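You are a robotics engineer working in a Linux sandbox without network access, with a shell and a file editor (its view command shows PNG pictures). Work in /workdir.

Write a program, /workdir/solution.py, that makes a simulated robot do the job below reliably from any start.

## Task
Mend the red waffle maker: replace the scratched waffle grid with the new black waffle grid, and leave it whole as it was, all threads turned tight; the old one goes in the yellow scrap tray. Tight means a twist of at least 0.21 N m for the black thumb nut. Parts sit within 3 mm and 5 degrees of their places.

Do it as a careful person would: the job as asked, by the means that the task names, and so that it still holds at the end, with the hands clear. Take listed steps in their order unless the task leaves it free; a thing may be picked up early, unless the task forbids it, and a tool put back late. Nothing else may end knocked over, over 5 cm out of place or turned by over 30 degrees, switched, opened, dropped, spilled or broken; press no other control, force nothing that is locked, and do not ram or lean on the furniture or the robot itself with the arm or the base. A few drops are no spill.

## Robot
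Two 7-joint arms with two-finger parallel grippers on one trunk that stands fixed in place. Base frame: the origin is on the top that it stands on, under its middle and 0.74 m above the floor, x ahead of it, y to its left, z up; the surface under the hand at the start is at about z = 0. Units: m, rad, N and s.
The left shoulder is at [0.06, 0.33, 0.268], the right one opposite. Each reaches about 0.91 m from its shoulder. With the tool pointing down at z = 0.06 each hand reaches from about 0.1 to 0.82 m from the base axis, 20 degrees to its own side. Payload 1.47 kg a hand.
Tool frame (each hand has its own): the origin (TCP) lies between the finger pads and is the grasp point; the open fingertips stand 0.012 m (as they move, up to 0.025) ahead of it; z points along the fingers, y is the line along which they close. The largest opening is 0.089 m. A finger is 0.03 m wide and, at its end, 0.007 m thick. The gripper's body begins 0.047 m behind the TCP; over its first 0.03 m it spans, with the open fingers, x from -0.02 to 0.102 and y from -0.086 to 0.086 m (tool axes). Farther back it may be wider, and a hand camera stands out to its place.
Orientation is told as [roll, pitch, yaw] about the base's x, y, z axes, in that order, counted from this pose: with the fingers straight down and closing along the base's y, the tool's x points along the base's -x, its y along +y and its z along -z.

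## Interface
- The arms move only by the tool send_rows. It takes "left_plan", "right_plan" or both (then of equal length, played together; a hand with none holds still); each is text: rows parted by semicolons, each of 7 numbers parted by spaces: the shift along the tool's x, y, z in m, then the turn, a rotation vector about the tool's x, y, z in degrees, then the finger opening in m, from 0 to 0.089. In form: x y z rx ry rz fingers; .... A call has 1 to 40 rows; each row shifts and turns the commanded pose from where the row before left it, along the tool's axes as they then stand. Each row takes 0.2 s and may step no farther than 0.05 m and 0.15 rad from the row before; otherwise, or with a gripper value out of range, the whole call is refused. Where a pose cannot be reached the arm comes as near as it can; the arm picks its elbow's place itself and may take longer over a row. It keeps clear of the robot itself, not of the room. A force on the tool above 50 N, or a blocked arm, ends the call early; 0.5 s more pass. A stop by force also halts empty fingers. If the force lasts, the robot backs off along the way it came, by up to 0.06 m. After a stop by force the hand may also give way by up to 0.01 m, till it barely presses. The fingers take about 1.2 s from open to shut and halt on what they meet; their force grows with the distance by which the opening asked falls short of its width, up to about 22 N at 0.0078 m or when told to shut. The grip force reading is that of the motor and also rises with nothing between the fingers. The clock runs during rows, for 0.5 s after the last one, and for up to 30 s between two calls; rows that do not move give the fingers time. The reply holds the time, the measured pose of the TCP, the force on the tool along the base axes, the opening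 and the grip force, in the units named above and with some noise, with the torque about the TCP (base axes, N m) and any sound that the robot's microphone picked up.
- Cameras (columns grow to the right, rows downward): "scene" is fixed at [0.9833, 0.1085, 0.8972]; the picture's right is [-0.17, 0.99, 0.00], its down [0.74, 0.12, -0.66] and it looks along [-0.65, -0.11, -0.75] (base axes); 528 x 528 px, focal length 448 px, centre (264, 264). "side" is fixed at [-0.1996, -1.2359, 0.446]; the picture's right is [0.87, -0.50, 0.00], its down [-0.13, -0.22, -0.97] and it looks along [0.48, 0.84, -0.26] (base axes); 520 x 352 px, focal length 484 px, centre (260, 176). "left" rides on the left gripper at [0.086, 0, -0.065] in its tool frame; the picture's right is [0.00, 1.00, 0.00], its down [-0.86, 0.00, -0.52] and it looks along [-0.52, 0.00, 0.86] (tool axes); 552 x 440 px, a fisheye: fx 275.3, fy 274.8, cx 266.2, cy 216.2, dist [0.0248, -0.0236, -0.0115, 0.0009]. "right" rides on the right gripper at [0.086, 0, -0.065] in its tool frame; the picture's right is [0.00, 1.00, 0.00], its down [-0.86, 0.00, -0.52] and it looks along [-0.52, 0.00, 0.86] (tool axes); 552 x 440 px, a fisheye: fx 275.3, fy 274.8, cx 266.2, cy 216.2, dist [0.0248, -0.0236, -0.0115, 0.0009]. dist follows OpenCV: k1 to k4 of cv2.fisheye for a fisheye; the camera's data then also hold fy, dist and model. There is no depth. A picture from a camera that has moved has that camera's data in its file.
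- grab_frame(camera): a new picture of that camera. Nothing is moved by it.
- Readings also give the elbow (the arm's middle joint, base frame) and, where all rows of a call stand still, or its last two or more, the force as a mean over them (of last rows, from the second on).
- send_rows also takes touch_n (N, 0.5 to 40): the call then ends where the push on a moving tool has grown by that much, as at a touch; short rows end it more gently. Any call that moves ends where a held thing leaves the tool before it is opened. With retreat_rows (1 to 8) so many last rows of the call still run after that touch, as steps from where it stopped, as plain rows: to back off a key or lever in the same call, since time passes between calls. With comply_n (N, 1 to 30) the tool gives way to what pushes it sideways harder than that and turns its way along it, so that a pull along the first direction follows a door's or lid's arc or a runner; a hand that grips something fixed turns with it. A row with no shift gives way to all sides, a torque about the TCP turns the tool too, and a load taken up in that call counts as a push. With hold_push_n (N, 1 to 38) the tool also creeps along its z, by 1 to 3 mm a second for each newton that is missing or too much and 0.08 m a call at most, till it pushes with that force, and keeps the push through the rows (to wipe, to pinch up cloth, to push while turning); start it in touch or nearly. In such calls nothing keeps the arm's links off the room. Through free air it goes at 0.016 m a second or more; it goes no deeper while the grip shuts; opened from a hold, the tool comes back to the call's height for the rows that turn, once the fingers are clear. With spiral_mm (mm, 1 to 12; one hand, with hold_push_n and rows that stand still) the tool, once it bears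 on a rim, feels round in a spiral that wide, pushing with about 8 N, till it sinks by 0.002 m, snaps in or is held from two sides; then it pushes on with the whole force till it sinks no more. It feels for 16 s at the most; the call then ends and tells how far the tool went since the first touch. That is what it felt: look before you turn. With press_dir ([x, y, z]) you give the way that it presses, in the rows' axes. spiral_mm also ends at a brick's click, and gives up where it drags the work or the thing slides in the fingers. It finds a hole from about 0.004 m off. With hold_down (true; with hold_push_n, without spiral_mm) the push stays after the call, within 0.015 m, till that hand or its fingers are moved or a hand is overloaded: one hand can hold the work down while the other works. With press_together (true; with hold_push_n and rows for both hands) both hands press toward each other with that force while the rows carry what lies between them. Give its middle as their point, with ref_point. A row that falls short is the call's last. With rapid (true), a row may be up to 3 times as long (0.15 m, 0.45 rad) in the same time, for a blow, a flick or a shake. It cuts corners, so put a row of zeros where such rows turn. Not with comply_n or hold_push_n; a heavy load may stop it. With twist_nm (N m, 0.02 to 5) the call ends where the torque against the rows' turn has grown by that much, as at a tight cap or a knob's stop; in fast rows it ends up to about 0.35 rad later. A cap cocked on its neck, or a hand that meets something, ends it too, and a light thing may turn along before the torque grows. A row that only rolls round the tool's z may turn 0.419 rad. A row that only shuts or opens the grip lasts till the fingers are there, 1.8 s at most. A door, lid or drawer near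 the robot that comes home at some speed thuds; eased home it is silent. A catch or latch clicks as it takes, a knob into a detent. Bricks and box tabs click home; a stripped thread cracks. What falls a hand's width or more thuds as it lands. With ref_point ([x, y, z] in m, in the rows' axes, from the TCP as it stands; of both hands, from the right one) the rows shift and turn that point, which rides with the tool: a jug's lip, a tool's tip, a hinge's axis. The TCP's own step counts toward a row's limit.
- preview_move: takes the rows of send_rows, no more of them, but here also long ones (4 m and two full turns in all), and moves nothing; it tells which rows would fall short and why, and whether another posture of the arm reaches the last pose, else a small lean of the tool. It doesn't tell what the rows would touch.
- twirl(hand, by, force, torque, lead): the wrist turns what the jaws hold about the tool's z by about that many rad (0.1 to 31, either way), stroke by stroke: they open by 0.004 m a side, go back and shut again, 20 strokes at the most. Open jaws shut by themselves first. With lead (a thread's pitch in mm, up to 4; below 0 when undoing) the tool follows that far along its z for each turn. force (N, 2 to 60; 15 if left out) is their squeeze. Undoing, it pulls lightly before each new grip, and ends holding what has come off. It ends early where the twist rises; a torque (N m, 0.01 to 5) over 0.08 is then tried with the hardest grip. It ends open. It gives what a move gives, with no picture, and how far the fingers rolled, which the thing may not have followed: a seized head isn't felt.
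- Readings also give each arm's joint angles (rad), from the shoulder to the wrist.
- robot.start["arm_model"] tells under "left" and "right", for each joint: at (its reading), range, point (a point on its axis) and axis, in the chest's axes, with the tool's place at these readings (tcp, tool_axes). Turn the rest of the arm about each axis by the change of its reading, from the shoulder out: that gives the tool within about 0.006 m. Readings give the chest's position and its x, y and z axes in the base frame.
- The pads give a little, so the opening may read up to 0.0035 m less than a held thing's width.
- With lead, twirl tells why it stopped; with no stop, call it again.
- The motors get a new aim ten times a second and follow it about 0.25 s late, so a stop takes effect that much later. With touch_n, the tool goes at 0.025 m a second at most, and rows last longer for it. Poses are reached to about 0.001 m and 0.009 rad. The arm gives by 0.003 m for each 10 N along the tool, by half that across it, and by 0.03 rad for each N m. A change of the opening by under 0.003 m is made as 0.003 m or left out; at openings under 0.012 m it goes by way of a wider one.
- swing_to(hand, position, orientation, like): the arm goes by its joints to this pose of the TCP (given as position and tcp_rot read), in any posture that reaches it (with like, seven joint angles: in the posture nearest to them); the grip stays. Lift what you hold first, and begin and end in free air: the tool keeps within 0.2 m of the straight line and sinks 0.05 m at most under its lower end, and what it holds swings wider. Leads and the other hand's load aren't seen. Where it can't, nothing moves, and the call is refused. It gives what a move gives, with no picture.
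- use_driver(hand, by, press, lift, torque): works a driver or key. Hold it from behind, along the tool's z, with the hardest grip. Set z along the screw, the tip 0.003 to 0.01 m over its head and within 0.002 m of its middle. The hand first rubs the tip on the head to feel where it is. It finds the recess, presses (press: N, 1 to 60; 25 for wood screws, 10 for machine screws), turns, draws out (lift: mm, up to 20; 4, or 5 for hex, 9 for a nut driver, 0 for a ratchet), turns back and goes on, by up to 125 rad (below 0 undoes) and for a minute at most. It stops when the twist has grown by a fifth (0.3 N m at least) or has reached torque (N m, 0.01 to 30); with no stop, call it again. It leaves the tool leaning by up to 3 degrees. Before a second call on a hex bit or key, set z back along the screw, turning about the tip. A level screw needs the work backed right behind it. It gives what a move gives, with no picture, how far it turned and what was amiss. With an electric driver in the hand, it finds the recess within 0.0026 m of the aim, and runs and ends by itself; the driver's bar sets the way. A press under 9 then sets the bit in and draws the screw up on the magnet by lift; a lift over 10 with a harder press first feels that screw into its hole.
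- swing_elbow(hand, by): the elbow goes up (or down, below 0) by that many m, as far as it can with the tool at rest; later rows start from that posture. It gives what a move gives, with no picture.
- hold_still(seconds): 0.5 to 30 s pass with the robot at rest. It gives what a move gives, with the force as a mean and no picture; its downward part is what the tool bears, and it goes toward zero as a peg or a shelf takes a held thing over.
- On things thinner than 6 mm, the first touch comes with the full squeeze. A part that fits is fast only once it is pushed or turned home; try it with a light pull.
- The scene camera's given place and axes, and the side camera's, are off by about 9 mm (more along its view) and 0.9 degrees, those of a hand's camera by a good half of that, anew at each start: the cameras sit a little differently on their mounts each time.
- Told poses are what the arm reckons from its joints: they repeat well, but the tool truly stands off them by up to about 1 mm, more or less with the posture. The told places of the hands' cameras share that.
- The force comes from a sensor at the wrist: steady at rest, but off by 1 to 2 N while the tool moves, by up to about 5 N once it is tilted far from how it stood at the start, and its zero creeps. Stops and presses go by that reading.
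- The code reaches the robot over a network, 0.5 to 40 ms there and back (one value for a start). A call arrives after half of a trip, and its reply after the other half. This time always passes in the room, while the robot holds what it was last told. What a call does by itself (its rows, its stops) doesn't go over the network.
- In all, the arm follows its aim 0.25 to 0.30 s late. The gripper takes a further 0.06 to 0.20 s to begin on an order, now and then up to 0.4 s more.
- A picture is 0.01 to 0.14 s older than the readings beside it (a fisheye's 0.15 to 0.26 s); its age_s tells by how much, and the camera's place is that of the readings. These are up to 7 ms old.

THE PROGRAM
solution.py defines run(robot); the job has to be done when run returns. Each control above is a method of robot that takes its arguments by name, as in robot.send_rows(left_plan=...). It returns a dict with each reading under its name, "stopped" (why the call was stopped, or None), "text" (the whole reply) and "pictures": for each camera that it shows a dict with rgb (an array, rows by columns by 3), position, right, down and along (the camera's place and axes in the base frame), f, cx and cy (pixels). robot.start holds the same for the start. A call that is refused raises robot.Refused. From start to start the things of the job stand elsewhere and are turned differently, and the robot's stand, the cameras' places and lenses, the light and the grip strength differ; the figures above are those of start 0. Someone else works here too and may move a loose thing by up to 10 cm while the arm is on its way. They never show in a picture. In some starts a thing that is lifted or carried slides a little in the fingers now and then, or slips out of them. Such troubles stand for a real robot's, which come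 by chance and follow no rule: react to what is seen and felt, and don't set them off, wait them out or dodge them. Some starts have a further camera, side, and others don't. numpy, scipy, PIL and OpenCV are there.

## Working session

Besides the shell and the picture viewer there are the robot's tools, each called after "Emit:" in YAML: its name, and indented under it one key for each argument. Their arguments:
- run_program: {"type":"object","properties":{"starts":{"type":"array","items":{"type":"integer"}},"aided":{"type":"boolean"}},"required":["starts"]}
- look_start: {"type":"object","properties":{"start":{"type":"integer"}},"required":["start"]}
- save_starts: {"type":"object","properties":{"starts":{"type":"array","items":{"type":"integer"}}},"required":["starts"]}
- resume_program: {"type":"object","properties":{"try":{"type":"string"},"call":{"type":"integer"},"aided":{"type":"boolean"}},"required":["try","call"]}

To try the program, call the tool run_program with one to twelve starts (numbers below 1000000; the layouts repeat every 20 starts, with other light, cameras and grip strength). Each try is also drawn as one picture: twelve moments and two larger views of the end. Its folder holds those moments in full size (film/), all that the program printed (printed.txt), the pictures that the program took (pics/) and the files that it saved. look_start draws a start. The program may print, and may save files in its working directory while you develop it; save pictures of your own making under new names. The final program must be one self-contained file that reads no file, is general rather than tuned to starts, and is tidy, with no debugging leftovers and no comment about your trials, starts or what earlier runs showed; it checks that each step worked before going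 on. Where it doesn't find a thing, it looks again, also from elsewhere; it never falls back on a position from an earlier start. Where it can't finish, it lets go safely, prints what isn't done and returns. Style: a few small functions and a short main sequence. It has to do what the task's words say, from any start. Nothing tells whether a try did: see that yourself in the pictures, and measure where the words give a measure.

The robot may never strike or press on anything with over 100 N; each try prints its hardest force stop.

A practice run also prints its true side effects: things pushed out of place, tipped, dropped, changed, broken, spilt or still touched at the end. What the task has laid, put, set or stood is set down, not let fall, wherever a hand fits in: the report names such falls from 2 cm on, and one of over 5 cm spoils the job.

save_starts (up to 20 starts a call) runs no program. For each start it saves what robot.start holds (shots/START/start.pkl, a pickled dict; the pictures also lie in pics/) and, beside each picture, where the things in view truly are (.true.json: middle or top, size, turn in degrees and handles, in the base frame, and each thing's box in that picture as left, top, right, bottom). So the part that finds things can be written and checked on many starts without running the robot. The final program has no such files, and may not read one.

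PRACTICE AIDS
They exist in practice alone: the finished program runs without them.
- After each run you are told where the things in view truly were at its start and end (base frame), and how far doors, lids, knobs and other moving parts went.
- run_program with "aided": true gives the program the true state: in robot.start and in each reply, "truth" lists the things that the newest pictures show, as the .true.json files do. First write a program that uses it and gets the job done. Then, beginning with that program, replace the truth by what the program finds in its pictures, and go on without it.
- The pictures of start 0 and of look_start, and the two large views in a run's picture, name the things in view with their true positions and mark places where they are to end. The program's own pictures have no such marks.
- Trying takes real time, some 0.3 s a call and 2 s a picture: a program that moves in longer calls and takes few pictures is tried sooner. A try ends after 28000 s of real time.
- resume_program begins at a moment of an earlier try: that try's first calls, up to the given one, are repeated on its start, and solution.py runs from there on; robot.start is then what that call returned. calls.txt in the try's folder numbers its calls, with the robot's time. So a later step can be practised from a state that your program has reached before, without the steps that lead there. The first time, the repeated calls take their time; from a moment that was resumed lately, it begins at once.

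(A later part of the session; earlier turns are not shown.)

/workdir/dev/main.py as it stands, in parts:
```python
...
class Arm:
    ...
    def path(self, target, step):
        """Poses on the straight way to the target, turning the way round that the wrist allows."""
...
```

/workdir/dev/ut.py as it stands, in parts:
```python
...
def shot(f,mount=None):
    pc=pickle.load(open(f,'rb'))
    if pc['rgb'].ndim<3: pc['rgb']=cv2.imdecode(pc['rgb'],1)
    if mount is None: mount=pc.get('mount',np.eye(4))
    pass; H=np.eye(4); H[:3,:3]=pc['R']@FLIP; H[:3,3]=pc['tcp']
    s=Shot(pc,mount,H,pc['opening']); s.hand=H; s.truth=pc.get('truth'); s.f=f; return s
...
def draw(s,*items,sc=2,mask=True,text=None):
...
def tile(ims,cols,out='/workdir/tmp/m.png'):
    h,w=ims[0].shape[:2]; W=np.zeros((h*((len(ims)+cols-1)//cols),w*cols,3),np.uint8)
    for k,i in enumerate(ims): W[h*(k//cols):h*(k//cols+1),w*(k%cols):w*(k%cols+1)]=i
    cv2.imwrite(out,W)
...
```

```bash
cd /workdir && cat dev/act.py
```

```text
def calibrated(shots, maker):
    """The camera's error and the maker's pose, from pictures of the whole maker taken from several sides."""
    sights = []
    for shot in shots:
        guesses = [raised(maker @ GRID_SEAT, rise) for rise in np.arange(-0.018, 0.019, 0.006)]
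        grid, score = find([shot], GRID, guesses, 0.03, free=FREE)
        points, pixels, normals = shot.visible(GRID, grid)
        sights.append((shot, placed(GRID_SEAT, points), pixels, normals, score ** 2))
    mount, maker = solve_mount(sights, maker)
    for width in (3, 2, 1.5, 1.5):
        sights = []
        for shot in shots:
            shot.camera = shot.told @ mount
            for shape, seat in ((GRID, GRID_SEAT), (NUT, NUT_SEATS[0]), (NUT, NUT_SEATS[1])):
                points, pixels, normals, weights = shot.match(shape, maker @ seat, width)
                uncovered = norm(points[:, :2], axis=1) < 0.064
                sights.append((shot, placed(seat, points), pixels, normals, np.sqrt(weights) * uncovered))
        mount, maker = solve_mount(sights, maker)
    return mount, maker


def bare_table(shots, lattice):
    """Which points of a lattice on the table show nothing but the table's own colour, in light or in shadow."""
    bare = np.zeros(lattice.shape[:2], bool)
    for shot in shots:
        pixels = shot.project(lattice)
        shown = sample(shot.clear, pixels) > 0
        colour = np.log(sample(cv2.GaussianBlur(np.float32(shot.picture["rgb"]), (0, 0), 1.5), pixels) + 1)
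        colour -= np.median(colour[shown], axis=0)
        bare |= shown & (np.ptp(colour, axis=2) < 0.13) & (colour.mean(2) > -0.6)
    return cv2.medianBlur(np.uint8(bare), 3)


# ---------------------------------------------------------------- arms

WIDE = 0.089
TO_ROW = np.array([-1, 1, -1, *np.degrees([-1, 1, -1])])
REST_JOINTS = [-0.7, -0.3, 0, 2.3, 0, 1.2, -1.9]


class Arm:
    def __init__(self, robot, side):
        self.robot, self.side, self.sign = robot, side, 1 if side == "left" else -1
        self.shoulder = np.add(robot.start["chest position"], robot.start["arm_model"][side]["point"][0])
        self.read(robot.start)
        self.aim, self.fingers, self.mount, self.load = self.pose, WIDE, np.eye(4), None

    def read(self, reply):
        turn = Rotation.from_euler("xyz", reply[self.side + "_tcp_rot"]).as_rotvec()
        self.pose = pose(reply[self.side + "_position"], rotvec=turn)
        self.opening = reply[self.side + "_opening"]
        self.joints = np.degrees(reply[self.side + "_joint angles"])

    def call(self, control, **arguments):
        """Call a control that moves the arm. Gives the reason for its stop, if any."""
        try:
            reply = getattr(self.robot, control)(**arguments)
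        except self.robot.Refused as refusal:
            raise Setback(f"a move was refused ({refusal})") from refusal
        self.read(reply)
        self.aim = self.pose
        return reply.get("stopped") or ""

    def use(self, control, **arguments):
        return self.call(control, hand=self.side, **arguments)

    def follow(self, poses, **options):
        """Send one row for each pose. Gives the reason for a stop, if any."""
        for first in range(0, len(poses), 40):
            batch = poses[first:first + 40]
            rows = [(*TO_ROW * six_of(inv(T) @ U), self.fingers) for T, U in zip([self.aim] + batch, batch)]
            plan = "; ".join(" ".join(f"{number:.6f}" for number in row) for row in rows)
            stopped = self.call("send_rows", **{self.side + "_plan": plan}, **options)
            if stopped:
                break
            if apart(self.pose, batch[-1]) < 0.0018:
                self.aim = nudged(batch[-1], 0.3 * six_of(inv(batch[-1]) @ self.pose))
        return stopped

    def reach(self, T):
        """Where the wrist stands from the shoulder at this pose, seen from above, as x + 1j * y."""
        return complex(*(placed(T, (0, 0, 0.2)) - self.shoulder)[:2])

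    def within_reach(self, T):
        shift = self.reach(T) * (np.clip(abs(self.reach(T)), 0.2, 0.67) / abs(self.reach(T)) - 1)
        return pose((shift.real, shift.imag, 0)) @ T

    def wrist(self, T):
        """About where the last joint stands at this pose, in degrees."""
        return wrapped(self.sign * (yaw_of(T) - np.angle(self.reach(T), deg=True)) - 180)

    def path(self, target, step):
        """Poses on the straight way to the target, turning the way round that the wrist allows."""
        turn = wrapped(yaw_of(target) - yaw_of(self.aim))
        if abs(turn) > 20 or apart(target, self.aim) > 0.15:
            swing = np.angle(self.reach(target) / self.reach(self.aim), deg=True)
            turn += 360 * round((self.sign * (self.wrist(target) - self.joints[6]) + swing - turn) / 360)
        start, end = (six_of(T @ pose(yaw=-yaw_of(T))) for T in (self.aim, target))
        count = 1 + int(max(apart(self.aim, target) / step, (np.radians(abs(turn)) + norm((end - start)[3:])) / 0.13))
        return [nudged(np.eye(4), start + (end - start) * share) @ pose(yaw=yaw_of(self.aim) + turn * share)
                for share in np.arange(1, count + 1) / count]

    def go(self, target, step=0.04):
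        """Move through free air."""
        for _ in range(3):
            stopped = self.follow(self.path(target, step) + [target])
            if stopped or apart(self.pose, target) < 0.0025:
                break
        if stopped or apart(self.pose, target) > 0.01:
            raise Setback(stopped or f"the {self.side} hand does not get there")

    def feel(self, target, force=3, step=0.003):
        """Move slowly until a touch. Gives how far short of the target the hand is."""
        self.follow(self.path(target, step), touch_n=force)
        return apart(self.pose, target)

    def raise_elbow(self):
        """Keep the elbow over the line from shoulder to hand, where the joints have most room."""
        if abs(self.joints[4]) > 15 and tilt_of(self.pose) < 10:
            self.use("swing_elbow", by=0.2)

    def grip(self, opening):
        self.fingers = opening
        self.follow([self.aim] * 4)

    def holds(self, part):
        return abs(self.opening - part.kind.width) < 0.003

    def look(self):
        self.follow([self.aim])
        picture = self.robot.grab_frame(camera=self.side)["pictures"][self.side]
        return Shot(picture, self.mount, self.pose, self.opening)


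# ---------------------------------------------------------------- the parts and their places

def all_round(count, z=0.0, tilt=0):
    """Poses at one height and tilt that face evenly all round."""
    return [pose((0, 0, z), 360 * i / count) @ pitched(tilt) for i in range(count)]


def levels(*heights):
    return [pose((0, 0, z)) for z in heights]


@dataclass(eq=False)
class Kind:
    shape: Shape
    sure: float                 # the least score of a true find
    free: list                  # the ways in which its pose can vary
    lies: list                  # poses in which to look for it
    ends: list = ()             # poses in which it may be set down on a goal
    grips: list = ()            # hand poses in its frame, in pairs, the best first
    width: float = 0            # between the shut fingers
    gap: float = 0              # the opening on the way to it
    slides: list = ()           # the ways in which a slide in the fingers can be seen


@dataclass(eq=False)
class Part:
    name: str
    kind: Kind
    pose: np.ndarray = None
    lost: bool = True
    in_hand: np.ndarray = None
    failed_grips: list = field(default_factory=list)


FLAT_OR_PROPPED = levels(0, 0.018, 0.062, 0.074, 0.084) + all_round(6, 0.075, 12) + all_round(8, 0.04, 22)
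GRID_KIND = Kind(GRID, 0.5, FREE, FLAT_OR_PROPPED, all_round(2), width=0.022, gap=0.027, slides=FREE,
                 grips=[pose((0, 0, 0.0342), yaw) for yaw in (0, 180, 90, 270)])
RING_KIND = Kind(RING, 0.5, FREE, FLAT_OR_PROPPED, all_round(2), width=0.005, gap=0.014, slides=NO_SPIN,
                 grips=[pose(yaw=around + half) @ pose((-0.0903, 0, 0.0295), yaw)
                        for around in (0, 45, -45) for yaw in (90, -90) for half in (0, 180)])
UPRIGHT = Kind(NUT, 0.5, SHIFT, levels(0, 0.057, 0.071, 0.08), all_round(12), width=0.028, gap=0.045, slides=[2],
               grips=[pose((0, 0, 0.0415), yaw) for yaw in (90, 270, 0, 180)])
ON_SIDE = Kind(NUT, 0.5, NO_SPIN, all_round(12, 0.009, 75) + all_round(12, 0.066, 75), all_round(12),
               width=0.028, gap=0.04, slides=NO_SPIN,
               grips=[pose((0, 0, 0.0225)) @ pitched(-lean) @ pose((0, 0, 0.0205), yaw)
                      for lean in (45, 30, 58) for yaw in (0, 180)])
ON_HEAD = Kind(NUT, 0.5, SHIFT, all_round(1, 0.028, 180) + all_round(1, 0.085, 180),
               [T @ spin for T in all_round(8, 0.019, 100) for spin in all_round(4)], width=0.0154, gap=0.026, slides=NO_SPIN,
               grips=[T @ pose((0.005, 0, 0.0245), yaw) for lean, depth, yaw in ((50, 0.007, 180), (30, 0.01, 0))
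                      for T in all_round(4, depth, 180 - lean)])
MAKER_KIND, TRAY_KIND = Kind(MAKER, 0.42, FLAT, levels(0)), Kind(TRAY, 0.55, FLAT, levels(0))

GRID_SEAT, RING_SEAT, TRAY_FLOOR = levels(0.062, 0.068, 0.004)
NUT_SEATS = [pose((0, y, 0.071)) for y in (0.11, -0.11)]
NUT_RESTS = [pose((-0.085, y, 0.057)) for y in (0.11, -0.11)]
STUD_TOP, THREAD_PITCH_MM, THREAD_LENGTH, TORQUE = 0.083, 1.25, 0.008, 0.28
LID = np.array([(0.111 + 0.375 * up + 0.927 * back, side * max(0.04, np.sqrt(max(0.087 ** 2 - (up - 0.111) ** 2, 0))),
                 0.101 + 0.927 * up - 0.375 * back)
                for up in np.arange(0, 0.25, 0.01) for side in np.linspace(-1, 1, 9) for back in (-0.02, 0.02)])
GRIPPER_BODY = (-0.11, -0.086, 0.047), (0.03, 0.086, 0.25)


def clearance(points, low, high):
    """How far the nearest of the points lies outside a box."""
    return np.maximum(low - points, points - high).max(1).min()


class Bench:
    """The two arms and what is known of the things on the table."""

    def __init__(self, robot):
        self.left, self.right = self.arms = Arm(robot, "left"), Arm(robot, "right")
        self.arm = self.right
        self.maker, self.tray = Part("waffle maker", MAKER_KIND), Part("scrap tray", TRAY_KIND)
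        self.old, self.new = Part("scratched grid", GRID_KIND), Part("new grid", GRID_KIND)
        self.ring = Part("drip ring", RING_KIND)
        self.nuts = [Part("left thumb nut", UPRIGHT), Part("right thumb nut", UPRIGHT)]
        self.parts = [self.maker, self.tray, self.old, self.new, self.ring, *self.nuts]

    def others(self, part):
        return [other for other in self.parts if other is not part and not other.lost]

    # ------------------------------------------------------------ getting about

    def travel(self, target, fingers=WIDE, height=0.17, step=0.04):
        """Take the working hand up, along the free lane in front of the open lid, and down to the target."""
        arm = self.arm
        (x0, y0, z0), (x1, y1, z1), (x, y, _) = arm.aim[:3, 3], target[:3, 3], self.maker.pose[:3, 3]
        z0, z1 = max(z0, height), max(z1, height)
        first, second = arm.aim, target
        if arm.load:
            first = second = arm.aim if abs(y0 - y) < abs(y1 - y) else target
            x -= max(0, placed(first @ arm.load.in_hand, arm.load.kind.shape.points)[:, 0].max() - first[0, 3] - 0.092)
        else:
            first, second = pose(yaw=yaw_of(first)), pose(yaw=yaw_of(second))
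        stops = [moved_to(first, (x, y0, z0)), moved_to(second, (x, y1, z1))] if abs(y1 - y0) > 0.13 else []
        if z0 > arm.aim[2, 3] + 0.002:
            arm.go(moved_to(arm.aim, (x0, y0, z0)), step)
        arm.fingers = fingers
        for stop in [*map(arm.within_reach, stops), moved_to(target, (x1, y1, z1))]:
            if apart(stop, target) > 0.002:
                arm.raise_elbow()
                arm.go(stop, step)
        arm.raise_elbow()
        arm.go(target, step)

    def view_from(self, xyz, yaw):
        """A picture from this place, or as near as the working hand gets; the yaw is mirrored for the right hand."""
        arm = self.arm
        self.travel(arm.within_reach(pose(xyz, arm.sign * yaw)))
        return arm.look()

    def withdraw(self):
        """Park the working hand at its own side, with the arm untwisted."""
        arm = self.arm
        place, yaw = [float(self.maker.pose[0, 3]) - 0.03, 0.58 * arm.sign, 0.3], 110 * arm.sign
        self.travel(pose(place, yaw))
        if abs(arm.joints[2]) > 45:
            arm.use("swing_to", position=place, orientation=[0, 0, float(np.radians(yaw))], like=REST_JOINTS)

    def work_with(self, arm):
        if arm is not self.arm:
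            self.withdraw()
        self.arm = arm

    def work_near(self, xyz):
        if abs(self.arm.reach(pose(xyz))) > 0.55:
            self.work_with(min(self.arms, key=lambda arm: abs(arm.reach(pose(xyz)))))

    # ------------------------------------------------------------ finding things

    def find_maker(self):
        """Find the maker roughly, by its grid and its steel plate, from where the hands are and then from elsewhere."""
        for shift in (0, 0.15, -0.3, 0.45):
            for arm in self.arms:
                if shift:
                    arm.go(moved_to(arm.aim, (*arm.aim[:2, 3], 0.38)))
                    arm.go(pose((0.33, arm.sign * np.clip(arm.sign * arm.aim[1, 3] + shift, 0.12, 0.5), 0.38), 30 * arm.sign))
                shot = arm.look()
                guesses = [pose((*arm.pose[:2, 3], z)) for z in (0.05, 0.062, 0.074)]
                grid, score = find([shot], GRID, guesses, 0.3, range(-45, 45, 2), LEVEL)
                if score > 0.45 and fit([shot], MAKER, grid @ inv(GRID_SEAT))[1] > 0.35:
                    self.maker.pose, self.maker.lost = raised(grid, -grid[2, 3]), False
                    return
        raise Setback("the waffle maker is not to be seen")

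    def calibrate(self, arm):
        """Work out how the camera sits on this hand."""
        self.work_with(arm)
        views = (0, 0, 0.24, 40), (0, 0.11, 0.17, 90), (0, -0.11, 0.17, 90), (-0.02, 0, 0.19, 180), (-0.01, 0, 0.17, 260)
        shots = [self.view_from(placed(self.maker.pose, xyz), yaw) for *xyz, yaw in views]
        mount, maker = calibrated(shots, self.maker.pose)
        checks = [fit([shot], GRID, maker @ GRID_SEAT) for shot in shots]
        if any(score < 0.4 or apart(grid, maker @ GRID_SEAT) > 0.002 for grid, score in checks):
            raise Setback(f"the pictures of the {arm.side} camera do not agree with each other")
        arm.mount, self.maker.pose = mount, maker

    def survey(self):
        """Find everything before anything is taken apart."""
        self.find_maker()
        for self.arm in self.arms:
            self.withdraw()
        for arm, part in ((self.right, self.tray), (self.left, self.new)):
            self.calibrate(arm)
            part.pose = self.maker.pose @ pose((-0.03, 0.3 * arm.sign, 0))
        for part, seat in zip((self.old, self.ring, *self.nuts), (GRID_SEAT, RING_SEAT, *NUT_SEATS)):
            part.pose, part.lost = self.maker.pose @ seat, False
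        self.search(self.tray)
        self.search(self.new)

    def accept(self, part, kind, T, score):
        """Take a find as the part's pose, unless it is doubtful."""
        part.lost = score < kind.sure
        if kind is MAKER_KIND:
            T = T @ pose(yaw=180 * (T[0, 0] < 0))
        if kind is ON_SIDE:
            T = pose(T[:3, 3], np.degrees(np.arctan2(T[1, 2], T[0, 2]))) @ pitched(tilt_of(T))
        if not part.lost:
            part.kind, part.pose = kind, T
        return not part.lost

    def spot(self, part, shots):
        """Find the part in these pictures, at or near its known pose."""
        kind = part.kind
        guesses = [raised(part.pose, rise) for rise in ((0, -0.006, 0.006) if 2 in kind.free else (0,))]
        turns = range(-6, 7, 2) if 5 in kind.free else (0,)
        return self.accept(part, kind, *find(shots, kind.shape, guesses, 0.012, turns, kind.free))

    def close_look(self, part):
        """Measure the part under the hand; a nut is too small to show its height from one side only."""
        arm = self.arm
        if part not in self.nuts:
            return self.spot(part, [arm.look()])
        x, y, z = placed(part.pose, (0, 0, 0.014))
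        view = pose((x, y, max(z + 0.088, 0.125)), yaw_of(arm.aim))
        shots = []
        for turn in (-80 * arm.sign * np.sign(arm.wrist(view) or 1), 0):
            arm.go(view @ pose(yaw=turn))
            shots.append(arm.look())
        return self.spot(part, shots)

    def search(self, part):
        """Look for a part from above: round the place where it was last, then from farther and farther along."""
        last = part.pose
        kinds = (UPRIGHT, ON_SIDE, ON_HEAD) if part in self.nuts else (part.kind,)
        turns = (0,) if part in self.nuts else range(-90, 90, 3)
        for shift, yaw in ((0, 60), (0, 170), (0.15, 40), (-0.15, 40), (0.3, 120), (-0.3, 120), (0.6, 60), (-0.6, 60)):
            view = self.maker.pose[0, 3], np.clip(last[1, 3] + shift, -0.65, 0.65), 0.24
            self.work_near(view)
            shot = self.view_from(view, yaw)
            for other in self.others(part):
                if other.kind.shape is part.kind.shape:
                    shot.hide(placed(other.pose, other.kind.shape.points * 1.1))
            middle = pose((last[0, 3], view[1], 0))
            finds = [(kind, *find([shot], kind.shape, [middle @ T for T in kind.lies], 0.22, turns, kind.free, 8))
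                     for kind in kinds]
            if self.accept(part, *max(finds, key=lambda found: found[2])) and (len(kinds) == 1 or self.close_look(part)):
                return
        part.pose = last
        raise Setback(f"the {part.name} is not to be seen")

    def inspect(self, base):
        """Measure the maker or the tray with the working hand, from straight above."""
        for _ in range(3):
            if self.spot(base, [self.view_from((*base.pose[:2, 3], 0.21), 20 if base is self.maker else 110)]):
                return
            self.search(base)
        raise Setback(f"the {base.name} can not be measured")

    def check_load(self, base=None):
        """See how the part sits in the fingers, and that the base under it has not been moved."""
        arm, part, kind = self.arm, self.arm.load, self.arm.load.kind
        shot = arm.look()
        if not arm.holds(part):
            raise Setback(f"the {part.name} has slipped out")
        known = arm.pose @ part.in_hand
        T, score = find([shot], kind.shape, [raised(known, rise) for rise in (0, 0.003, -0.003, -0.006, -0.009)],
                        0.008 * (0 in kind.slides), range(-8, 9, 2) if 5 in kind.slides else (0,), kind.slides)
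        if score < kind.sure or (kind is UPRIGHT and apart(T, known) > 0.003):
            raise Setback(f"the {part.name} sits askew in the fingers")
        if part not in self.nuts:
            part.in_hand = inv(arm.pose) @ T
        if base:
            shot.hide(placed(T, kind.shape.outline((0, 0, 1))[0] * 1.06))
            seen, score = fit([shot], base.kind.shape, base.pose)
            if score < 0.7 * base.kind.sure or apart(seen, base.pose) > 0.006:
                raise Setback(f"the {base.name} has been moved")

    def free_spot(self):
        """A bare place on the table, on the new grid's side of the maker, with room for the ring."""
        side = np.sign(placed(inv(self.maker.pose), self.new.pose[:3, 3])[1])
        x, y = np.meshgrid(np.arange(-0.2, 0.42, 0.005), np.arange(0.1, 0.7, 0.005))
        lattice = placed(self.maker.pose, np.dstack([x, side * y, 0 * x]))
        shots = []
        for along, yaw in ((0.3, 90), (0.3, 270), (0.42, 20), (0.22, 20)):
            view = placed(self.maker.pose, (0.08, side * along, 0.26))
            self.work_near(view)
            shots.append(self.view_from(view, yaw))
            room = cv2.distanceTransform(np.pad(bare_table(shots, lattice), 1), cv2.DIST_L2, 5)[1:-1, 1:-1] * 0.005
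            merit = 8 * np.minimum(room, 0.15) - np.hypot(x, y) - 9 * ((x > 0.26) | (x < 0.05) | (y < 0.27))
            if len(shots) > 1 and room.flat[merit.argmax()] > 0.125:
                return moved_to(self.maker.pose, lattice.reshape(-1, 3)[merit.argmax()])
        raise Setback("there is no room on the table")

    # ------------------------------------------------------------ handling things

    def effort(self, arm, hand, gap, obstacles):
        """How awkward this hand pose is for the arm."""
        points, half, reach = placed(inv(hand), obstacles), gap / 2 + 0.007, abs(arm.reach(hand))
        room = min(clearance(points, *GRIPPER_BODY) - 0.004, placed(hand, GRIPPER_BODY[0])[2] - 0.008,
                   clearance(points, (-0.015, -half, -0.02), (0.015, half, 0.047)))
        return (0.185 / reach) ** 12 + (reach / 0.66) ** 12 + (arm.wrist(hand) / 160) ** 12 + (room < 0) * (5 - 500 * room)

    def choose_grip(self, part, goal):
        """The arm, the grip's rank and the way to set the part down that take the least effort."""
        kind = part.kind
        obstacles = np.vstack([placed(other.pose, other.kind.shape.points) for other in self.others(part)]
                              + [placed(self.maker.pose, LID)])

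        def total(option):
            arm, rank, end = option
            take, put = part.pose @ kind.grips[rank], goal @ end @ kind.grips[rank]
            return (self.effort(arm, take, kind.gap, obstacles) + self.effort(arm, put, kind.gap, obstacles)
                    + 0.1 * (rank // 2) + 0.05 * (arm is not self.arm) + 0.5 * part.failed_grips.count((arm, rank))
                    + 0.0005 * abs(arm.wrist(put) - arm.wrist(take)) + (max(tilt_of(take), tilt_of(put)) / 60) ** 8)

        return min(((arm, rank, end) for arm in self.arms for rank in range(len(kind.grips)) for end in kind.ends), key=total)

    def reach_for(self, part, goal):
        """Bring open fingers round the part. Gives the way to set it down that suits the grip."""
        arm, rank, end = self.choose_grip(part, goal)
        grip = part.kind.grips[rank]
        self.work_with(arm)
        part.failed_grips.append((arm, rank))
        self.travel(part.pose @ grip @ pose((0, 0, 0.06)), part.kind.gap)
        if self.close_look(part):
            hand = (part.pose if tilt_of(part.pose) > 3 else pose(part.pose[:3, 3], yaw_of(part.pose))) @ grip
            arm.go(hand @ pose((0, 0, 0.035)))
            if arm.feel(hand) > 0.004:
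                raise Setback(f"the fingers do not get round the {part.name}")
            part.in_hand = inv(arm.pose) @ hand @ inv(grip)
        part.failed_grips.pop()
        if part.lost:
            raise Setback(f"the {part.name} is no longer where it was")
        return end

    def on_stud(self, part):
        return part.kind is UPRIGHT and any(apart(part.pose, self.maker.pose @ seat) < 0.011 for seat in NUT_SEATS)

    def pick_up(self, part, goal):
        """Grip the part, unscrewing it if it is on a stud, and lift it clear. Gives the pose that it is to end in."""
        for _ in range(8):
            end, arm = self.reach_for(part, goal), self.arm
            if not self.on_stud(part) or "come off" in arm.use("twirl", by=-31, force=20, lead=-THREAD_PITCH_MM):
                break
        else:
            raise Setback(f"the {part.name} does not come off")
        arm.load = part
        arm.grip(0)
        if not arm.holds(part):
            raise Setback(f"the fingers missed the {part.name}")
        arm.go(raised(arm.aim, 0.012 if part in self.nuts else 0.03), 0.004)
        self.check_load()
        return goal @ end

    def carry(self, goal):
        """Hold the part over the goal, just clear of the studs and of all else on the maker."""
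        part = self.arm.load
        height, step = (0.095, 0.01) if part.kind is UPRIGHT else (0.11, 0.025)
        over = raised(goal @ inv(part.in_hand), height - goal[2, 3])
        self.travel(over, 0, over[2, 3], step)

    def lower(self, goal, **touch):
        """Lower the part onto the goal until it bears. Gives how far over the goal that was."""
        arm = self.arm
        hand = goal @ inv(arm.load.in_hand)
        arm.go(raised(hand, arm.aim[2, 3] - hand[2, 3]), 0.01)
        return arm.feel(raised(hand, -0.008), **touch) - 0.008

    def slip_over_studs(self, goal):
        """Lower the part lightly over the studs; where it lands on their ends, try again a little farther aside."""
        arm, part = self.arm, self.arm.load
        for count in range(24):
            aside = 0.0004 * np.sqrt(count) * np.exp(2.4j * count)
            trial = goal @ pose((aside.real, aside.imag, 0), 0.15 * np.sqrt(count) * np.sin(1.7 * count))
            if self.lower(trial, force=1.8, step=0.001) < (0.0028 if part in self.nuts else 0.007):
                return
            arm.go(raised(arm.aim, STUD_TOP + 0.006 - (arm.pose @ part.in_hand)[2, 3]), 0.004)
            if count % 4 == 3 or not arm.holds(part):
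                self.check_load()
        raise Setback(f"the {part.name} does not go over the studs")

    def let_go(self):
        """Open the fingers and draw them back."""
        arm, part = self.arm, self.arm.load
        part.pose, part.lost, arm.load = arm.pose @ part.in_hand, True, None
        if part.kind is UPRIGHT:
            part.pose = moved_to(self.maker.pose, part.pose[:3, 3])
        arm.grip(part.kind.gap)
        arm.go(arm.aim @ pose((0, 0, 0.06)), 0.015)

    def make_ready(self, part):
        """Find the part if it is lost. A toppled nut is stood up where it lies, by a quarter turn at a time."""
        if part.lost:
            self.inspect(self.maker)
            self.search(part)
        for _ in range(4):
            if part.kind not in (ON_SIDE, ON_HEAD):
                return
            points = placed(part.pose, NUT.points)
            goal = self.pick_up(part, pose((*points[:, :2].mean(0), points[:, 2].min())))
            self.carry(goal)
            self.lower(goal)
            self.let_go()
            self.search(part)
        raise Setback(f"the {part.name} does not stay upright")

    def move(self, part, base, place, over_studs=False):
        """Bring a part to a place on a base, or on the table if there is no base, and see that it is there."""
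        self.make_ready(part)
        if base:
            self.work_with(self.choose_grip(part, base.pose @ place)[0])
            self.inspect(base)
        goal = self.pick_up(part, base.pose @ place if base else place)
        self.carry(goal)
        self.check_load(base)
        if over_studs:
            self.slip_over_studs(goal)
        elif self.lower(goal) > 0.01:
            raise Setback(f"something is in the way under the {part.name}")
        self.let_go()
        if not self.close_look(part) or apart(part.pose, goal) > (0.0028 if over_studs else 0.015) or tilt_of(part.pose) > 3:
            raise Setback(f"the {part.name} is not in its place")

    def screw_on(self, nut, seat):
        """Start the nut on its stud, turn it tight and see that it is down on its seat."""
        self.make_ready(nut)
        if not self.on_stud(nut):
            self.move(nut, self.maker, raised(seat, THREAD_LENGTH), True)
        for _ in range(6):
            self.reach_for(nut, nut.pose)
            if "torque asked" in self.arm.use("twirl", by=31, force=20, lead=THREAD_PITCH_MM, torque=TORQUE):
                self.arm.go(raised(self.arm.aim, 0.06))
                if self.close_look(nut) and abs(nut.pose[2, 3] - seat[2, 3]) < 0.002:
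                    return
                break
        self.move(nut, self.maker, NUT_RESTS[self.nuts.index(nut)])
        raise Setback(f"the {nut.name} does not come tight on its seat")

    def back_out(self):
        """Set down what the working hand holds, and take the hand clear."""
        arm, part = self.arm, self.arm.load
        if part and arm.holds(part):
            with suppress(Setback):
                self.carry(moved_to(arm.pose @ part.in_hand, (self.maker.pose @ NUT_RESTS[self.nuts.index(part)])[:3, 3])
                           if part.kind is UPRIGHT else part.pose)
        with suppress(Setback):
            if part and arm.holds(part):
                arm.feel(raised(arm.aim, -0.15))
            if part:
                self.let_go()
        with suppress(Setback):
            if self.maker.pose is not None:
                self.withdraw()

    def persist(self, step, *arguments):
        """Do a step, starting it anew after each setback."""
        for attempts_left in reversed(range(7)):
            try:
                return step(*arguments)
            except Setback:
                self.back_out()
                if not attempts_left:
                    raise


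def run(robot):
    bench = Bench(robot)
    maker, spot = bench.maker, cache(bench.free_spot)
    steps = [("find the parts", bench.survey),
             *[(f"take off the {nut.name}", bench.move, nut, maker, rest) for nut, rest in zip(bench.nuts, NUT_RESTS)],
             ("take off the drip ring", lambda: bench.move(bench.ring, None, spot())),
             ("lay the scratched grid in the scrap tray", bench.move, bench.old, bench.tray, TRAY_FLOOR),
             ("put in the new grid", bench.move, bench.new, maker, GRID_SEAT, True),
             ("put back the drip ring", bench.move, bench.ring, maker, RING_SEAT, True),
             *[(f"screw the {nut.name} tight", bench.screw_on, nut, seat) for nut, seat in zip(bench.nuts, NUT_SEATS)],
             ("take the hands clear", bench.withdraw)]
    for done, (_, *step) in enumerate(steps):
        try:
            bench.persist(*step)
        except Setback as trouble:
            print(f"Stopped because {trouble}. Not done: {'; '.join(name for name, *_ in steps[done:])}.")
            return
    print("The waffle maker is mended.")
```

```bash
cd /workdir && cat dev/dbg.py dev/ut.py dev/mk.sh dev/sum.sh dev/lg.sh tmp/x3.py; ls runs | tail -20; ls runs/018_start5 | head -100
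```

```text
# ---- development logging
import pickle as _pk, traceback as _tb, time as _time, sys as _sys
np.set_printoptions(suppress=True, linewidth=220, precision=4)
_st = dict(n=0, clock=0, calls=0, depth=0)
def _log(*a):
    with open('log.txt', 'a') as f: print('%4d %6.1f' % (_st['calls'], _st['clock']), ' ' * _st['depth'], *a, file=f)
def _fmt(v):
    if isinstance(v, np.ndarray) and v.shape == (4, 4): return '<%.4f %.4f %.4f y%.1f t%.1f>' % (*v[:3, 3], yaw_of(v), tilt_of(v))
    if isinstance(v, Part): return v.name
    if isinstance(v, Arm): return v.side
    if isinstance(v, (tuple, list)): return '(' + ' '.join(_fmt(x) for x in v) + ')'
    if isinstance(v, (float, np.floating)): return '%.4f' % v
    if isinstance(v, Shot): return 'p%03d' % v.n
    return getattr(v, '__name__', str(v))
class _Robot:
    def __init__(s, r): s.r = r; s.start = r.start; s.Refused = r.Refused
    def __getattr__(s, name):
        def call(**kw):
            _st['calls'] += 1
            r = getattr(s.r, name)(**kw); _st['truth'] = r.get('truth')
            if 'clock' in r:
                _st['clock'] = r['clock']; k = kw.get('hand') or ('left' if 'left_plan' in kw else 'right')
                x = [l for l in r['text'].split('\n') if not l.startswith(('left_', 'right_', 'chest', 'clock', 'stops so')) and 'joints allow' not in l]
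                _log('  .', name, k, r[k + '_position'], np.degrees(r[k + '_tcp_rot']).round(1), 'F', r[k + '_ft_force'], 'op', r[k + '_opening'], 'q', np.round(r[k + '_joint angles'], 2),
                     {a: b for a, b in kw.items() if not a.endswith('_plan') and a != 'hand'} or '', '>> %s' % x if x else '')
            return r
        return call
def _trace(cls, name):
    f = getattr(cls, name)
    def g(self, *a, **k):
        _log(name, _fmt(a)); _st['depth'] += 1
        try: r = f(self, *a, **k)
        except Setback as e:
            if not hasattr(e, 'seen'): e.seen = 1; _log('SETBACK', e)
            raise
        finally: _st['depth'] -= 1
        if r is not None: _log(name, '->', _fmt(r))
        return r
    g.__name__ = name; setattr(cls, name, g)
for _n in [n for n in vars(Bench) if not n.startswith('_') and n not in ('others', 'effort', 'work_near', 'on_stud', 'travel', 'work_with', 'view_from', 'accept', 'spot', 'persist')]: _trace(Bench, _n)
_look = Arm.look
def _look2(self):
    s = _look(self); _st['n'] += 1; s.n = _st['n']; fr = _sys._getframe(1)
    while fr.f_code.co_name in ('view_from', '<listcomp>'): fr = fr.f_back
    tag = fr.f_code.co_name.replace('_', '')
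    pc = dict(s.picture); pc.update(tcp=self.pose[:3, 3], R=self.pose[:3, :3] @ np.diag([-1., 1, -1]), opening=self.opening, truth=_st['truth'], mount=self.mount)
    pc['rgb'] = cv2.imencode('.png', pc['rgb'])[1]
    _pk.dump(pc, open('p%03d_%s_%s.pkl' % (s.n, self.side, tag), 'wb'))
    _log('PIC', s.n, tag, _fmt(self.pose))
    for t in _st['truth'] or []:
        if any(w in t['name'] for w in ('nut', 'ring', 'grid')) and norm(np.array(t['centre'][:2]) - self.pose[:2, 3]) < (.06 if 'nut' in t['name'] else .1): _log('   TRUE', t['name'], t['centre'], t['yaw'], t['tilt'])
    return s
Arm.look = _look2
_find = find
def find(shots, shape, *a, **k):
    t = _time.time(); r = _find(shots, shape, *a, **k)
    _log('find', [n for n, v in globals().items() if v is shape][0], _fmt(shots), _fmt(r), '%.1fs' % (_time.time() - t)); return r
_KINDS = dict(GRID_KIND=GRID_KIND, RING_KIND=RING_KIND, UPRIGHT=UPRIGHT, ON_SIDE=ON_SIDE, ON_HEAD=ON_HEAD, MAKER_KIND=MAKER_KIND, TRAY_KIND=TRAY_KIND)
_persist = Bench.persist
def _persist2(b, *a):
    _pk.dump(dict(parts=[(p.pose, p.lost, [n for n, k in _KINDS.items() if k is p.kind][0]) for p in b.parts], arms=[(m.aim, m.fingers, m.mount) for m in b.arms], arm=b.arm.side), open('state_%d.pkl' % _st['calls'], 'wb'))
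    return _persist(b, *a)
Bench.persist = _persist2
def _restore(robot, path):
    r = _Robot(robot); r.start = dict(robot.start)
    r.start.setdefault('arm_model', _pk.load(open('/workdir/shots/0/start.pkl', 'rb'))['arm_model'])
    b = Bench(r); s = _pk.load(open(path, 'rb'))
    for p, (T, lost, k) in zip(b.parts, s['parts']): p.pose, p.lost, p.kind = T, lost, _KINDS[k]
    for m, v in zip(b.arms, s['arms']): m.aim, m.fingers, m.mount = v
    b.arm = getattr(b, s['arm']); return b
_run = run
def run(robot):
    t = _time.time()
    try: _run(_Robot(robot))
    except Exception: _log('CRASH', _tb.format_exc()); print('CRASH', _tb.format_exc()[-600:])
    _log('END real %.0f s' % (_time.time() - t))
import pickle,glob,sys,time
sys.path.insert(0,'/workdir/dev')
from see import *
np.set_printoptions(suppress=True,linewidth=200,precision=2)
FLIP=np.diag([-1.,1,-1])
def shot(f,mount=None):
    pc=pickle.load(open(f,'rb'))
    if pc['rgb'].ndim<3: pc['rgb']=cv2.imdecode(pc['rgb'],1)
    if mount is None: mount=pc.get('mount',np.eye(4))
    pass; H=np.eye(4); H[:3,:3]=pc['R']@FLIP; H[:3,3]=pc['tcp']
    s=Shot(pc,mount,H,pc['opening']); s.hand=H; s.truth=pc.get('truth'); s.f=f; return s
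def true(s,name,near=None):
    c=[t for t in s.truth if t['name']==name]
    if not c: return None
    t=min(c,key=lambda t:0 if near is None else np.linalg.norm(np.array(t['centre'][:2])-near[:2]))
    h={'black thumb nut':.028,'batter drip ring':.017,'yellow scrap tray':.03}.get(name,.018)
    T=pose(np.array(t['centre'])-[0,0,h/2],t['yaw']+90)
    if name=='red waffle maker': T=T@pose((-.005,0,0)); T[2,3]=0
    return T
def draw(s,*items,sc=2,mask=True,text=None):
    im=np.ascontiguousarray(s.picture['rgb'][...,::-1]); im=(255*(im/255.)**.7).astype(np.uint8)
    if mask: im[s.clear==0]=im[s.clear==0]*[1,.7,.7]+0
    im=cv2.resize(im,None,fx=sc,fy=sc,interpolation=cv2.INTER_CUBIC)
    for k,(sh,T) in enumerate(items):
        if T is None: continue
        _,px,_=s.visible(sh,T)
        for p in px: cv2.circle(im,(int(((p.real+.5)*sc-.5)*16),int(((p.imag+.5)*sc-.5)*16)),12 if sc>1 else 4,[(0,255,0),(0,0,255),(255,0,0),(255,0,255)][k%4],-1,cv2.LINE_AA,4)
    im=np.ascontiguousarray(im[::-1,::-1]); cv2.putText(im,text or '/'.join(s.f.split('/')[-2:]),(3,14),0,.5,(0,255,255),1)
    return im
def tile(ims,cols,out='/workdir/tmp/m.png'):
    h,w=ims[0].shape[:2]; W=np.zeros((h*((len(ims)+cols-1)//cols),w*cols,3),np.uint8)
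    for k,i in enumerate(ims): W[h*(k//cols):h*(k//cols+1),w*(k%cols):w*(k%cols+1)]=i
    cv2.imwrite(out,W)
def err(T,U,per=180): return np.r_[1000*(T[:3,3]-U[:3,3]),(yaw_of(T)-yaw_of(U)+per/2)%per-per/2,tilt_of(T)]
cd /workdir; cat dev/see.py dev/act.py > dev/main.py; cat dev/main.py dev/dbg.py $1 > solution.py; python -c "import solution"
cd /workdir; for d in runs/$1*; do echo == $d $(tail -1 $d/log.txt); grep -E "SETBACK|CRASH" $d/log.txt | sed -E 's/ +/ /g' | cut -c1-130;  grep -E "find MAKER" $d/log.txt | sed -E 's/.* y(.*) t.*/\1/' | tr '\n' ' '; echo;  grep -E "lower ->|slip_over" $d/log.txt | sed -E 's/.*-> //; s/.*slip_over.*/|/' | tr '\n' ' '; echo; done; date
#!/bin/sh
# usage: lg.sh run from to [width]
awk -v a=$2 -v b=$3 '$1>=a && $1<=b' /workdir/runs/$1/log.txt | sed -E 's/ +/ /g' | cut -c1-${4:-230}

def run(robot):
    b=_restore(robot,STATE); nut=b.nuts[0]; rng=np.random.default_rng(SEED)
    for k in range(N):
        xy=[(-0.17,0.13),(-0.08,0.2),(-0.15,0.05),(-0.03,0.19)][k%4]
        try:
            g=b.pick_up(nut,b.maker.pose@pose((*xy,0))); b.carry(g)
            b.arm.go(nudged(b.arm.aim,np.r_[0,0,0,rng.normal(0,.25,2),0])); b.let_go()
            r=robot.grab_frame(camera='scene'); print(k,[(t['centre'],t['yaw'],t['tilt']) for t in r['truth'] if 'nut' in t['name'] and t['centre'][2]<.08],_st['calls'])
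            b.persist(b.move,nut,b.maker,NUT_RESTS[0]); print('  ok',_st['calls'])
        except Exception as e: print('FAIL',_tb.format_exc()[-400:]); break
011_start14
011_start15
011_start2
011_start3
011_start5
011_start7
011_start8
012_start0
013_start3
014_start0
014_start1
014_start14
014_start2
014_start5
014_start7
015_start0
016_start0
017_start5
017_start7
018_start5
calls.txt
film
film.png
log.txt
p001_left_closelook.pkl
p002_left_closelook.pkl
p003_left_checkload.pkl
p004_left_inspect.pkl
p005_left_search.pkl
p006_left_closelook.pkl
p007_left_closelook.pkl
p008_left_closelook.pkl
p009_left_closelook.pkl
p010_left_closelook.pkl
p011_left_closelook.pkl
p012_left_checkload.pkl
p013_left_inspect.pkl
p014_left_search.pkl
p015_left_closelook.pkl
p016_left_closelook.pkl
p017_left_closelook.pkl
p018_left_closelook.pkl
p019_left_checkload.pkl
p020_left_inspect.pkl
p021_left_search.pkl
p022_left_closelook.pkl
p023_left_closelook.pkl
p024_left_search.pkl
p025_left_closelook.pkl
p026_left_closelook.pkl
p027_left_closelook.pkl
p028_left_closelook.pkl
p029_left_checkload.pkl
p030_left_search.pkl
p031_left_closelook.pkl
p032_left_closelook.pkl
p033_left_search.pkl
p034_left_closelook.pkl
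p035_left_closelook.pkl
p036_left_search.pkl
p037_left_search.pkl
p038_left_closelook.pkl
p039_left_closelook.pkl
p040_left_search.pkl
p041_left_closelook.pkl
p042_left_closelook.pkl
p043_right_search.pkl
p044_right_closelook.pkl
p045_right_closelook.pkl
p046_left_search.pkl
p047_left_closelook.pkl
p048_left_closelook.pkl
p049_right_search.pkl
p050_right_inspect.pkl
p051_right_search.pkl
p052_right_search.pkl
p053_right_closelook.pkl
pics
printed.txt
solution.py
state_20.pkl
```

```bash
cd /workdir && grep -vE "^\s*[0-9]+ +[0-9.]+ +\. " runs/018_start5/log.txt | sed -E 's/ +/ /g' | cut -c1-170 | sed -n 1,150p
```

```text
 0 0.0 pick_up (left thumb nut <0.1947 0.0305 0.0000 y0.0 t0.0>)
 0 0.0 reach_for (left thumb nut <0.1947 0.0305 0.0000 y0.0 t0.0>)
 0 0.0 choose_grip (left thumb nut <0.1947 0.0305 0.0000 y0.0 t0.0>)
 0 0.0 choose_grip -> (left 0 <0.0000 0.0000 0.0000 y-30.0 t0.0>)
 3 342.1 close_look (left thumb nut)
 6 345.8 PIC 1 closelook <0.2796 0.0110 0.1606 y169.8 t0.2>
 6 345.8 TRUE black thumb nut [0.28, 0.01, 0.071] 133.0 0
 9 349.6 PIC 2 closelook <0.2793 0.0107 0.1602 y89.9 t0.1>
 9 349.6 TRUE black thumb nut [0.28, 0.01, 0.071] 133.0 0
 9 349.6 find NUT (p001 p002) (<0.2795 0.0106 0.0582 y0.0 t0.0> 0.8217) 0.2s
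 9 349.6 close_look -> True
 11 353.7 reach_for -> <0.0000 0.0000 0.0000 y-30.0 t0.0>
 13 357.0 check_load ()
 15 357.8 PIC 3 checkload <0.2800 0.0102 0.1123 y89.9 t0.1>
 15 357.8 TRUE black thumb nut [0.28, 0.01, 0.083] 133.0 0
 15 357.8 find NUT (p003) (<0.2797 0.0105 0.0702 y0.0 t0.0> 0.7574) 0.1s
 15 357.8 pick_up -> <0.1947 0.0305 0.0000 y-30.0 t0.0>
 15 357.8 carry (<0.1947 0.0305 0.0000 y-30.0 t0.0>)
 18 362.8 let_go ()
 20 366.1 move (left thumb nut waffle maker <-0.0850 0.1100 0.0570 y0.0 t0.0>)
 20 366.1 make_ready (left thumb nut)
 20 366.1 inspect (waffle maker)
 23 368.9 PIC 4 inspect <0.3648 -0.0997 0.2098 y20.1 t0.3>
 23 368.9 find MAKER (p004) (<0.3649 -0.0996 0.0000 y0.1 t0.0> 0.6898) 0.1s
 23 368.9 search (left thumb nut)
 27 372.7 PIC 5 search <0.3642 0.0323 0.2401 y59.9 t0.3>
 27 372.7 find NUT (p005) (<0.3801 -0.1191 -0.0224 y0.0 t0.0> 0.6487) 0.4s
 27 372.7 find NUT (p005) (<0.2515 0.1604 0.0051 y33.8 t73.3> 0.4961) 1.9s
 27 372.7 find NUT (p005) (<0.2294 0.0207 0.0315 y0.0 t180.0> 0.7665) 0.2s
 27 372.7 close_look (left thumb nut)
 30 379.1 PIC 6 closelook <0.2295 0.0211 0.1253 y139.9 t0.0>
 33 382.9 PIC 7 closelook <0.2293 0.0206 0.1255 y60.0 t0.2>
 33 382.9 find NUT (p006 p007) (<0.2287 0.0211 0.0291 y0.0 t180.0> 0.7397) 0.1s
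 33 382.9 close_look -> True
 33 382.9 pick_up (left thumb nut <0.2287 0.0211 0.0011 y0.0 t0.0>)
 33 382.9 reach_for (left thumb nut <0.2287 0.0211 0.0011 y0.0 t0.0>)
 33 382.9 choose_grip (left thumb nut <0.2287 0.0211 0.0011 y0.0 t0.0>)
 33 382.9 choose_grip -> (left 0 <0.0000 0.0000 0.0190 y-135.0 t100.0>)
 40 393.4 SETBACK the left hand does not get there
 40 393.4 back_out ()
 40 393.4 withdraw ()
 43 400.4 move (left thumb nut waffle maker <-0.0850 0.1100 0.0570 y0.0 t0.0>)
 43 400.4 make_ready (left thumb nut)
 43 400.4 pick_up (left thumb nut <0.2287 0.0211 0.0011 y0.0 t0.0>)
 43 400.4 reach_for (left thumb nut <0.2287 0.0211 0.0011 y0.0 t0.0>)
 43 400.4 choose_grip (left thumb nut <0.2287 0.0211 0.0011 y0.0 t0.0>)
 43 400.4 choose_grip -> (right 0 <0.0000 0.0000 0.0190 y135.0 t100.0>)
 43 400.4 withdraw ()
 50 412.1 SETBACK the right hand does not get there
 50 412.1 back_out ()
 50 412.1 withdraw ()
 55 421.2 move (left thumb nut waffle maker <-0.0850 0.1100 0.0570 y0.0 t0.0>)
 55 421.2 make_ready (left thumb nut)
 55 421.2 pick_up (left thumb nut <0.2287 0.0211 0.0011 y0.0 t0.0>)
 55 421.2 reach_for (left thumb nut <0.2287 0.0211 0.0011 y0.0 t0.0>)
 55 421.2 choose_grip (left thumb nut <0.2287 0.0211 0.0011 y0.0 t0.0>)
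 55 421.2 choose_grip -> (left 1 <0.0000 0.0000 0.0190 y135.0 t100.0>)
 55 421.2 withdraw ()
 60 432.7 close_look (left thumb nut)
 63 437.8 PIC 8 closelook <0.2291 0.0212 0.1253 y169.9 t0.1>
 66 441.6 PIC 9 closelook <0.2293 0.0213 0.1249 y90.0 t0.3>
 66 441.6 find NUT (p008 p009) (<0.2287 0.0211 0.0293 y0.0 t180.0> 0.6956) 0.1s
 66 441.6 close_look -> True
 68 446.0 SETBACK the fingers do not get round the left thumb nut
 68 446.0 back_out ()
 68 446.0 withdraw ()
 74 457.6 move (left thumb nut waffle maker <-0.0850 0.1100 0.0570 y0.0 t0.0>)
 74 457.6 make_ready (left thumb nut)
 74 457.6 pick_up (left thumb nut <0.2287 0.0211 0.0013 y0.0 t0.0>)
 74 457.6 reach_for (left thumb nut <0.2287 0.0211 0.0013 y0.0 t0.0>)
 74 457.6 choose_grip (left thumb nut <0.2287 0.0211 0.0013 y0.0 t0.0>)
 74 457.6 choose_grip -> (left 4 <0.0000 0.0000 0.0190 y180.0 t100.0>)
 78 466.4 close_look (left thumb nut)
 81 470.9 PIC 10 closelook <0.2300 0.0207 0.1246 y80.1 t0.3>
 84 474.7 PIC 11 closelook <0.2286 0.0211 0.1244 y-0.0 t0.3>
 84 474.7 find NUT (p010 p011) (<0.2287 0.0211 0.0293 y0.0 t180.0> 0.7571) 0.1s
 84 474.7 close_look -> True
 86 479.6 reach_for -> <0.0000 0.0000 0.0190 y180.0 t100.0>
 88 483.1 check_load ()
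 90 483.9 PIC 12 checkload <0.2205 0.0206 0.0549 y0.1 t30.0>
 90 483.9 TRUE black thumb nut [0.229, 0.021, 0.026] 22.0 180
 90 483.9 find NUT (p012) (<0.2284 0.0205 0.0417 y-90.6 t178.0> 0.6518) 0.1s
 90 483.9 pick_up -> <0.2287 0.0211 0.0203 y180.0 t100.0>
 90 483.9 carry (<0.2287 0.0211 0.0203 y180.0 t100.0>)
 92 491.6 lower (<0.2287 0.0211 0.0203 y180.0 t100.0>)
 94 496.7 lower -> 0.0531
 94 496.7 let_go ()
 98 500.7 SETBACK the left hand does not get there
 98 500.7 back_out ()
 98 500.7 withdraw ()
 103 509.9 move (left thumb nut waffle maker <-0.0850 0.1100 0.0570 y0.0 t0.0>)
 103 509.9 make_ready (left thumb nut)
 103 509.9 inspect (waffle maker)
 108 517.0 PIC 13 inspect <0.3652 -0.0981 0.2099 y20.2 t0.2>
 108 517.0 find MAKER (p013) (<0.3651 -0.0995 0.0000 y0.2 t0.0> 0.6807) 0.1s
 108 517.0 search (left thumb nut)
 111 519.8 PIC 14 search <0.3656 0.0211 0.2397 y59.8 t0.2>
 111 519.8 find NUT (p014) (<0.3799 -0.1159 -0.0220 y0.0 t0.0> 0.6661) 0.4s
 111 519.8 find NUT (p014) (<0.2515 0.1591 0.0077 y33.6 t72.2> 0.4713) 2.2s
 111 519.8 find NUT (p014) (<0.1819 0.0492 0.0299 y0.0 t180.0> 0.7256) 0.2s
 111 519.8 close_look (left thumb nut)
 114 526.5 PIC 15 closelook <0.1818 0.0500 0.1256 y139.8 t0.3>
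 117 530.2 PIC 16 closelook <0.1819 0.0503 0.1252 y59.9 t0.1>
 117 530.2 find NUT (p015 p016) (<0.1820 0.0497 0.0292 y0.0 t180.0> 0.7789) 0.1s
 117 530.2 close_look -> True
 117 530.2 pick_up (left thumb nut <0.1820 0.0497 0.0012 y0.0 t0.0>)
 117 530.2 reach_for (left thumb nut <0.1820 0.0497 0.0012 y0.0 t0.0>)
 117 530.2 choose_grip (left thumb nut <0.1820 0.0497 0.0012 y0.0 t0.0>)
 117 530.2 choose_grip -> (left 4 <0.0000 0.0000 0.0190 y180.0 t100.0>)
 120 536.5 close_look (left thumb nut)
 123 541.0 PIC 17 closelook <0.1820 0.0494 0.1254 y79.9 t0.2>
 126 544.8 PIC 18 closelook <0.1823 0.0497 0.1247 y0.3 t0.3>
 126 544.8 find NUT (p017 p018) (<0.1819 0.0496 0.0294 y0.0 t180.0> 0.7999) 0.1s
 126 544.8 close_look -> True
 128 549.7 reach_for -> <0.0000 0.0000 0.0190 y180.0 t100.0>
 130 553.2 check_load ()
 132 554.0 PIC 19 checkload <0.1735 0.0493 0.0555 y-0.1 t29.9>
 132 554.0 TRUE black thumb nut [0.181, 0.049, 0.026] 124.0 180
 132 554.0 find NUT (p019) (<0.1889 0.0491 0.0377 y-8.7 t171.0> 0.7130) 0.1s
 132 554.0 pick_up -> <0.1820 0.0497 0.0202 y180.0 t100.0>
 132 554.0 carry (<0.1820 0.0497 0.0202 y180.0 t100.0>)
 134 562.0 lower (<0.1820 0.0497 0.0202 y180.0 t100.0>)
 136 570.4 lower -> 0.0165
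 136 570.4 let_go ()
 140 574.8 SETBACK the left hand does not get there
 140 574.8 back_out ()
 140 574.8 withdraw ()
 145 584.5 move (left thumb nut waffle maker <-0.0850 0.1100 0.0570 y0.0 t0.0>)
 145 584.5 make_ready (left thumb nut)
 145 584.5 inspect (waffle maker)
 150 591.5 PIC 20 inspect <0.3653 -0.0991 0.2096 y20.3 t0.2>
 150 591.5 TRUE batter drip ring [0.365, -0.1, 0.077] -90.0 0
 150 591.5 TRUE scratched waffle grid [0.365, -0.1, 0.071] -90.0 0
 150 591.5 find MAKER (p020) (<0.3650 -0.0996 0.0000 y0.2 t0.0> 0.6861) 0.1s
 150 591.5 search (left thumb nut)
 154 595.3 PIC 21 search <0.3654 0.0620 0.2406 y59.7 t0.2>
 154 595.3 find NUT (p021) (<0.2175 0.0827 -0.0078 y0.0 t0.0> 0.5561) 0.4s
 154 595.3 find NUT (p021) (<0.3128 -0.0157 0.0735 y-57.5 t83.3> 0.4783) 1.9s
 154 595.3 find NUT (p021) (<0.2252 0.0751 0.0579 y0.0 t180.0> 0.6983) 0.2s
 154 595.3 close_look (left thumb nut)
 157 601.6 PIC 22 closelook <0.2257 0.0752 0.1319 y139.7 t0.2>
 157 601.6 TRUE black thumb nut [0.215, 0.085, 0.014] 24.0 180
 160 605.4 PIC 23 closelook <0.2253 0.0750 0.1317 y59.8 t0.2>
 160 605.4 TRUE black thumb nut [0.215, 0.085, 0.014] 24.0 180
 160 605.4 find NUT (p022 p023) (<0.2118 0.0780 0.0434 y0.0 t180.0> 0.3770) 0.1s
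 160 605.4 close_look -> False
 164 611.1 PIC 24 search <0.3650 0.0616 0.2396 y170.0 t0.3>
 164 611.1 find NUT (p024) (<0.2205 0.0841 -0.0062 y0.0 t0.0> 0.5020) 0.4s
 164 611.1 find NUT (p024) (<0.1995 0.0864 0.0097 y-4.3 t64.8> 0.5963) 1.8s
 164 611.1 find NUT (p024) (<0.2129 0.0855 0.0287 y0.0 t180.0> 0.7199) 0.2s
```

```bash
cd /workdir && cat > tmp/v.py <<'E'
import sys; sys.path.insert(0,'dev')
from ut import *
fs=[glob.glob('runs/018_start5/p%03d*'%i)[0] for i in (5,14,21,30,33,52)]
tile([draw(shot(f),sc=1) for f in fs],3)
E
python tmp/v.py
```

```text
(no output)
```

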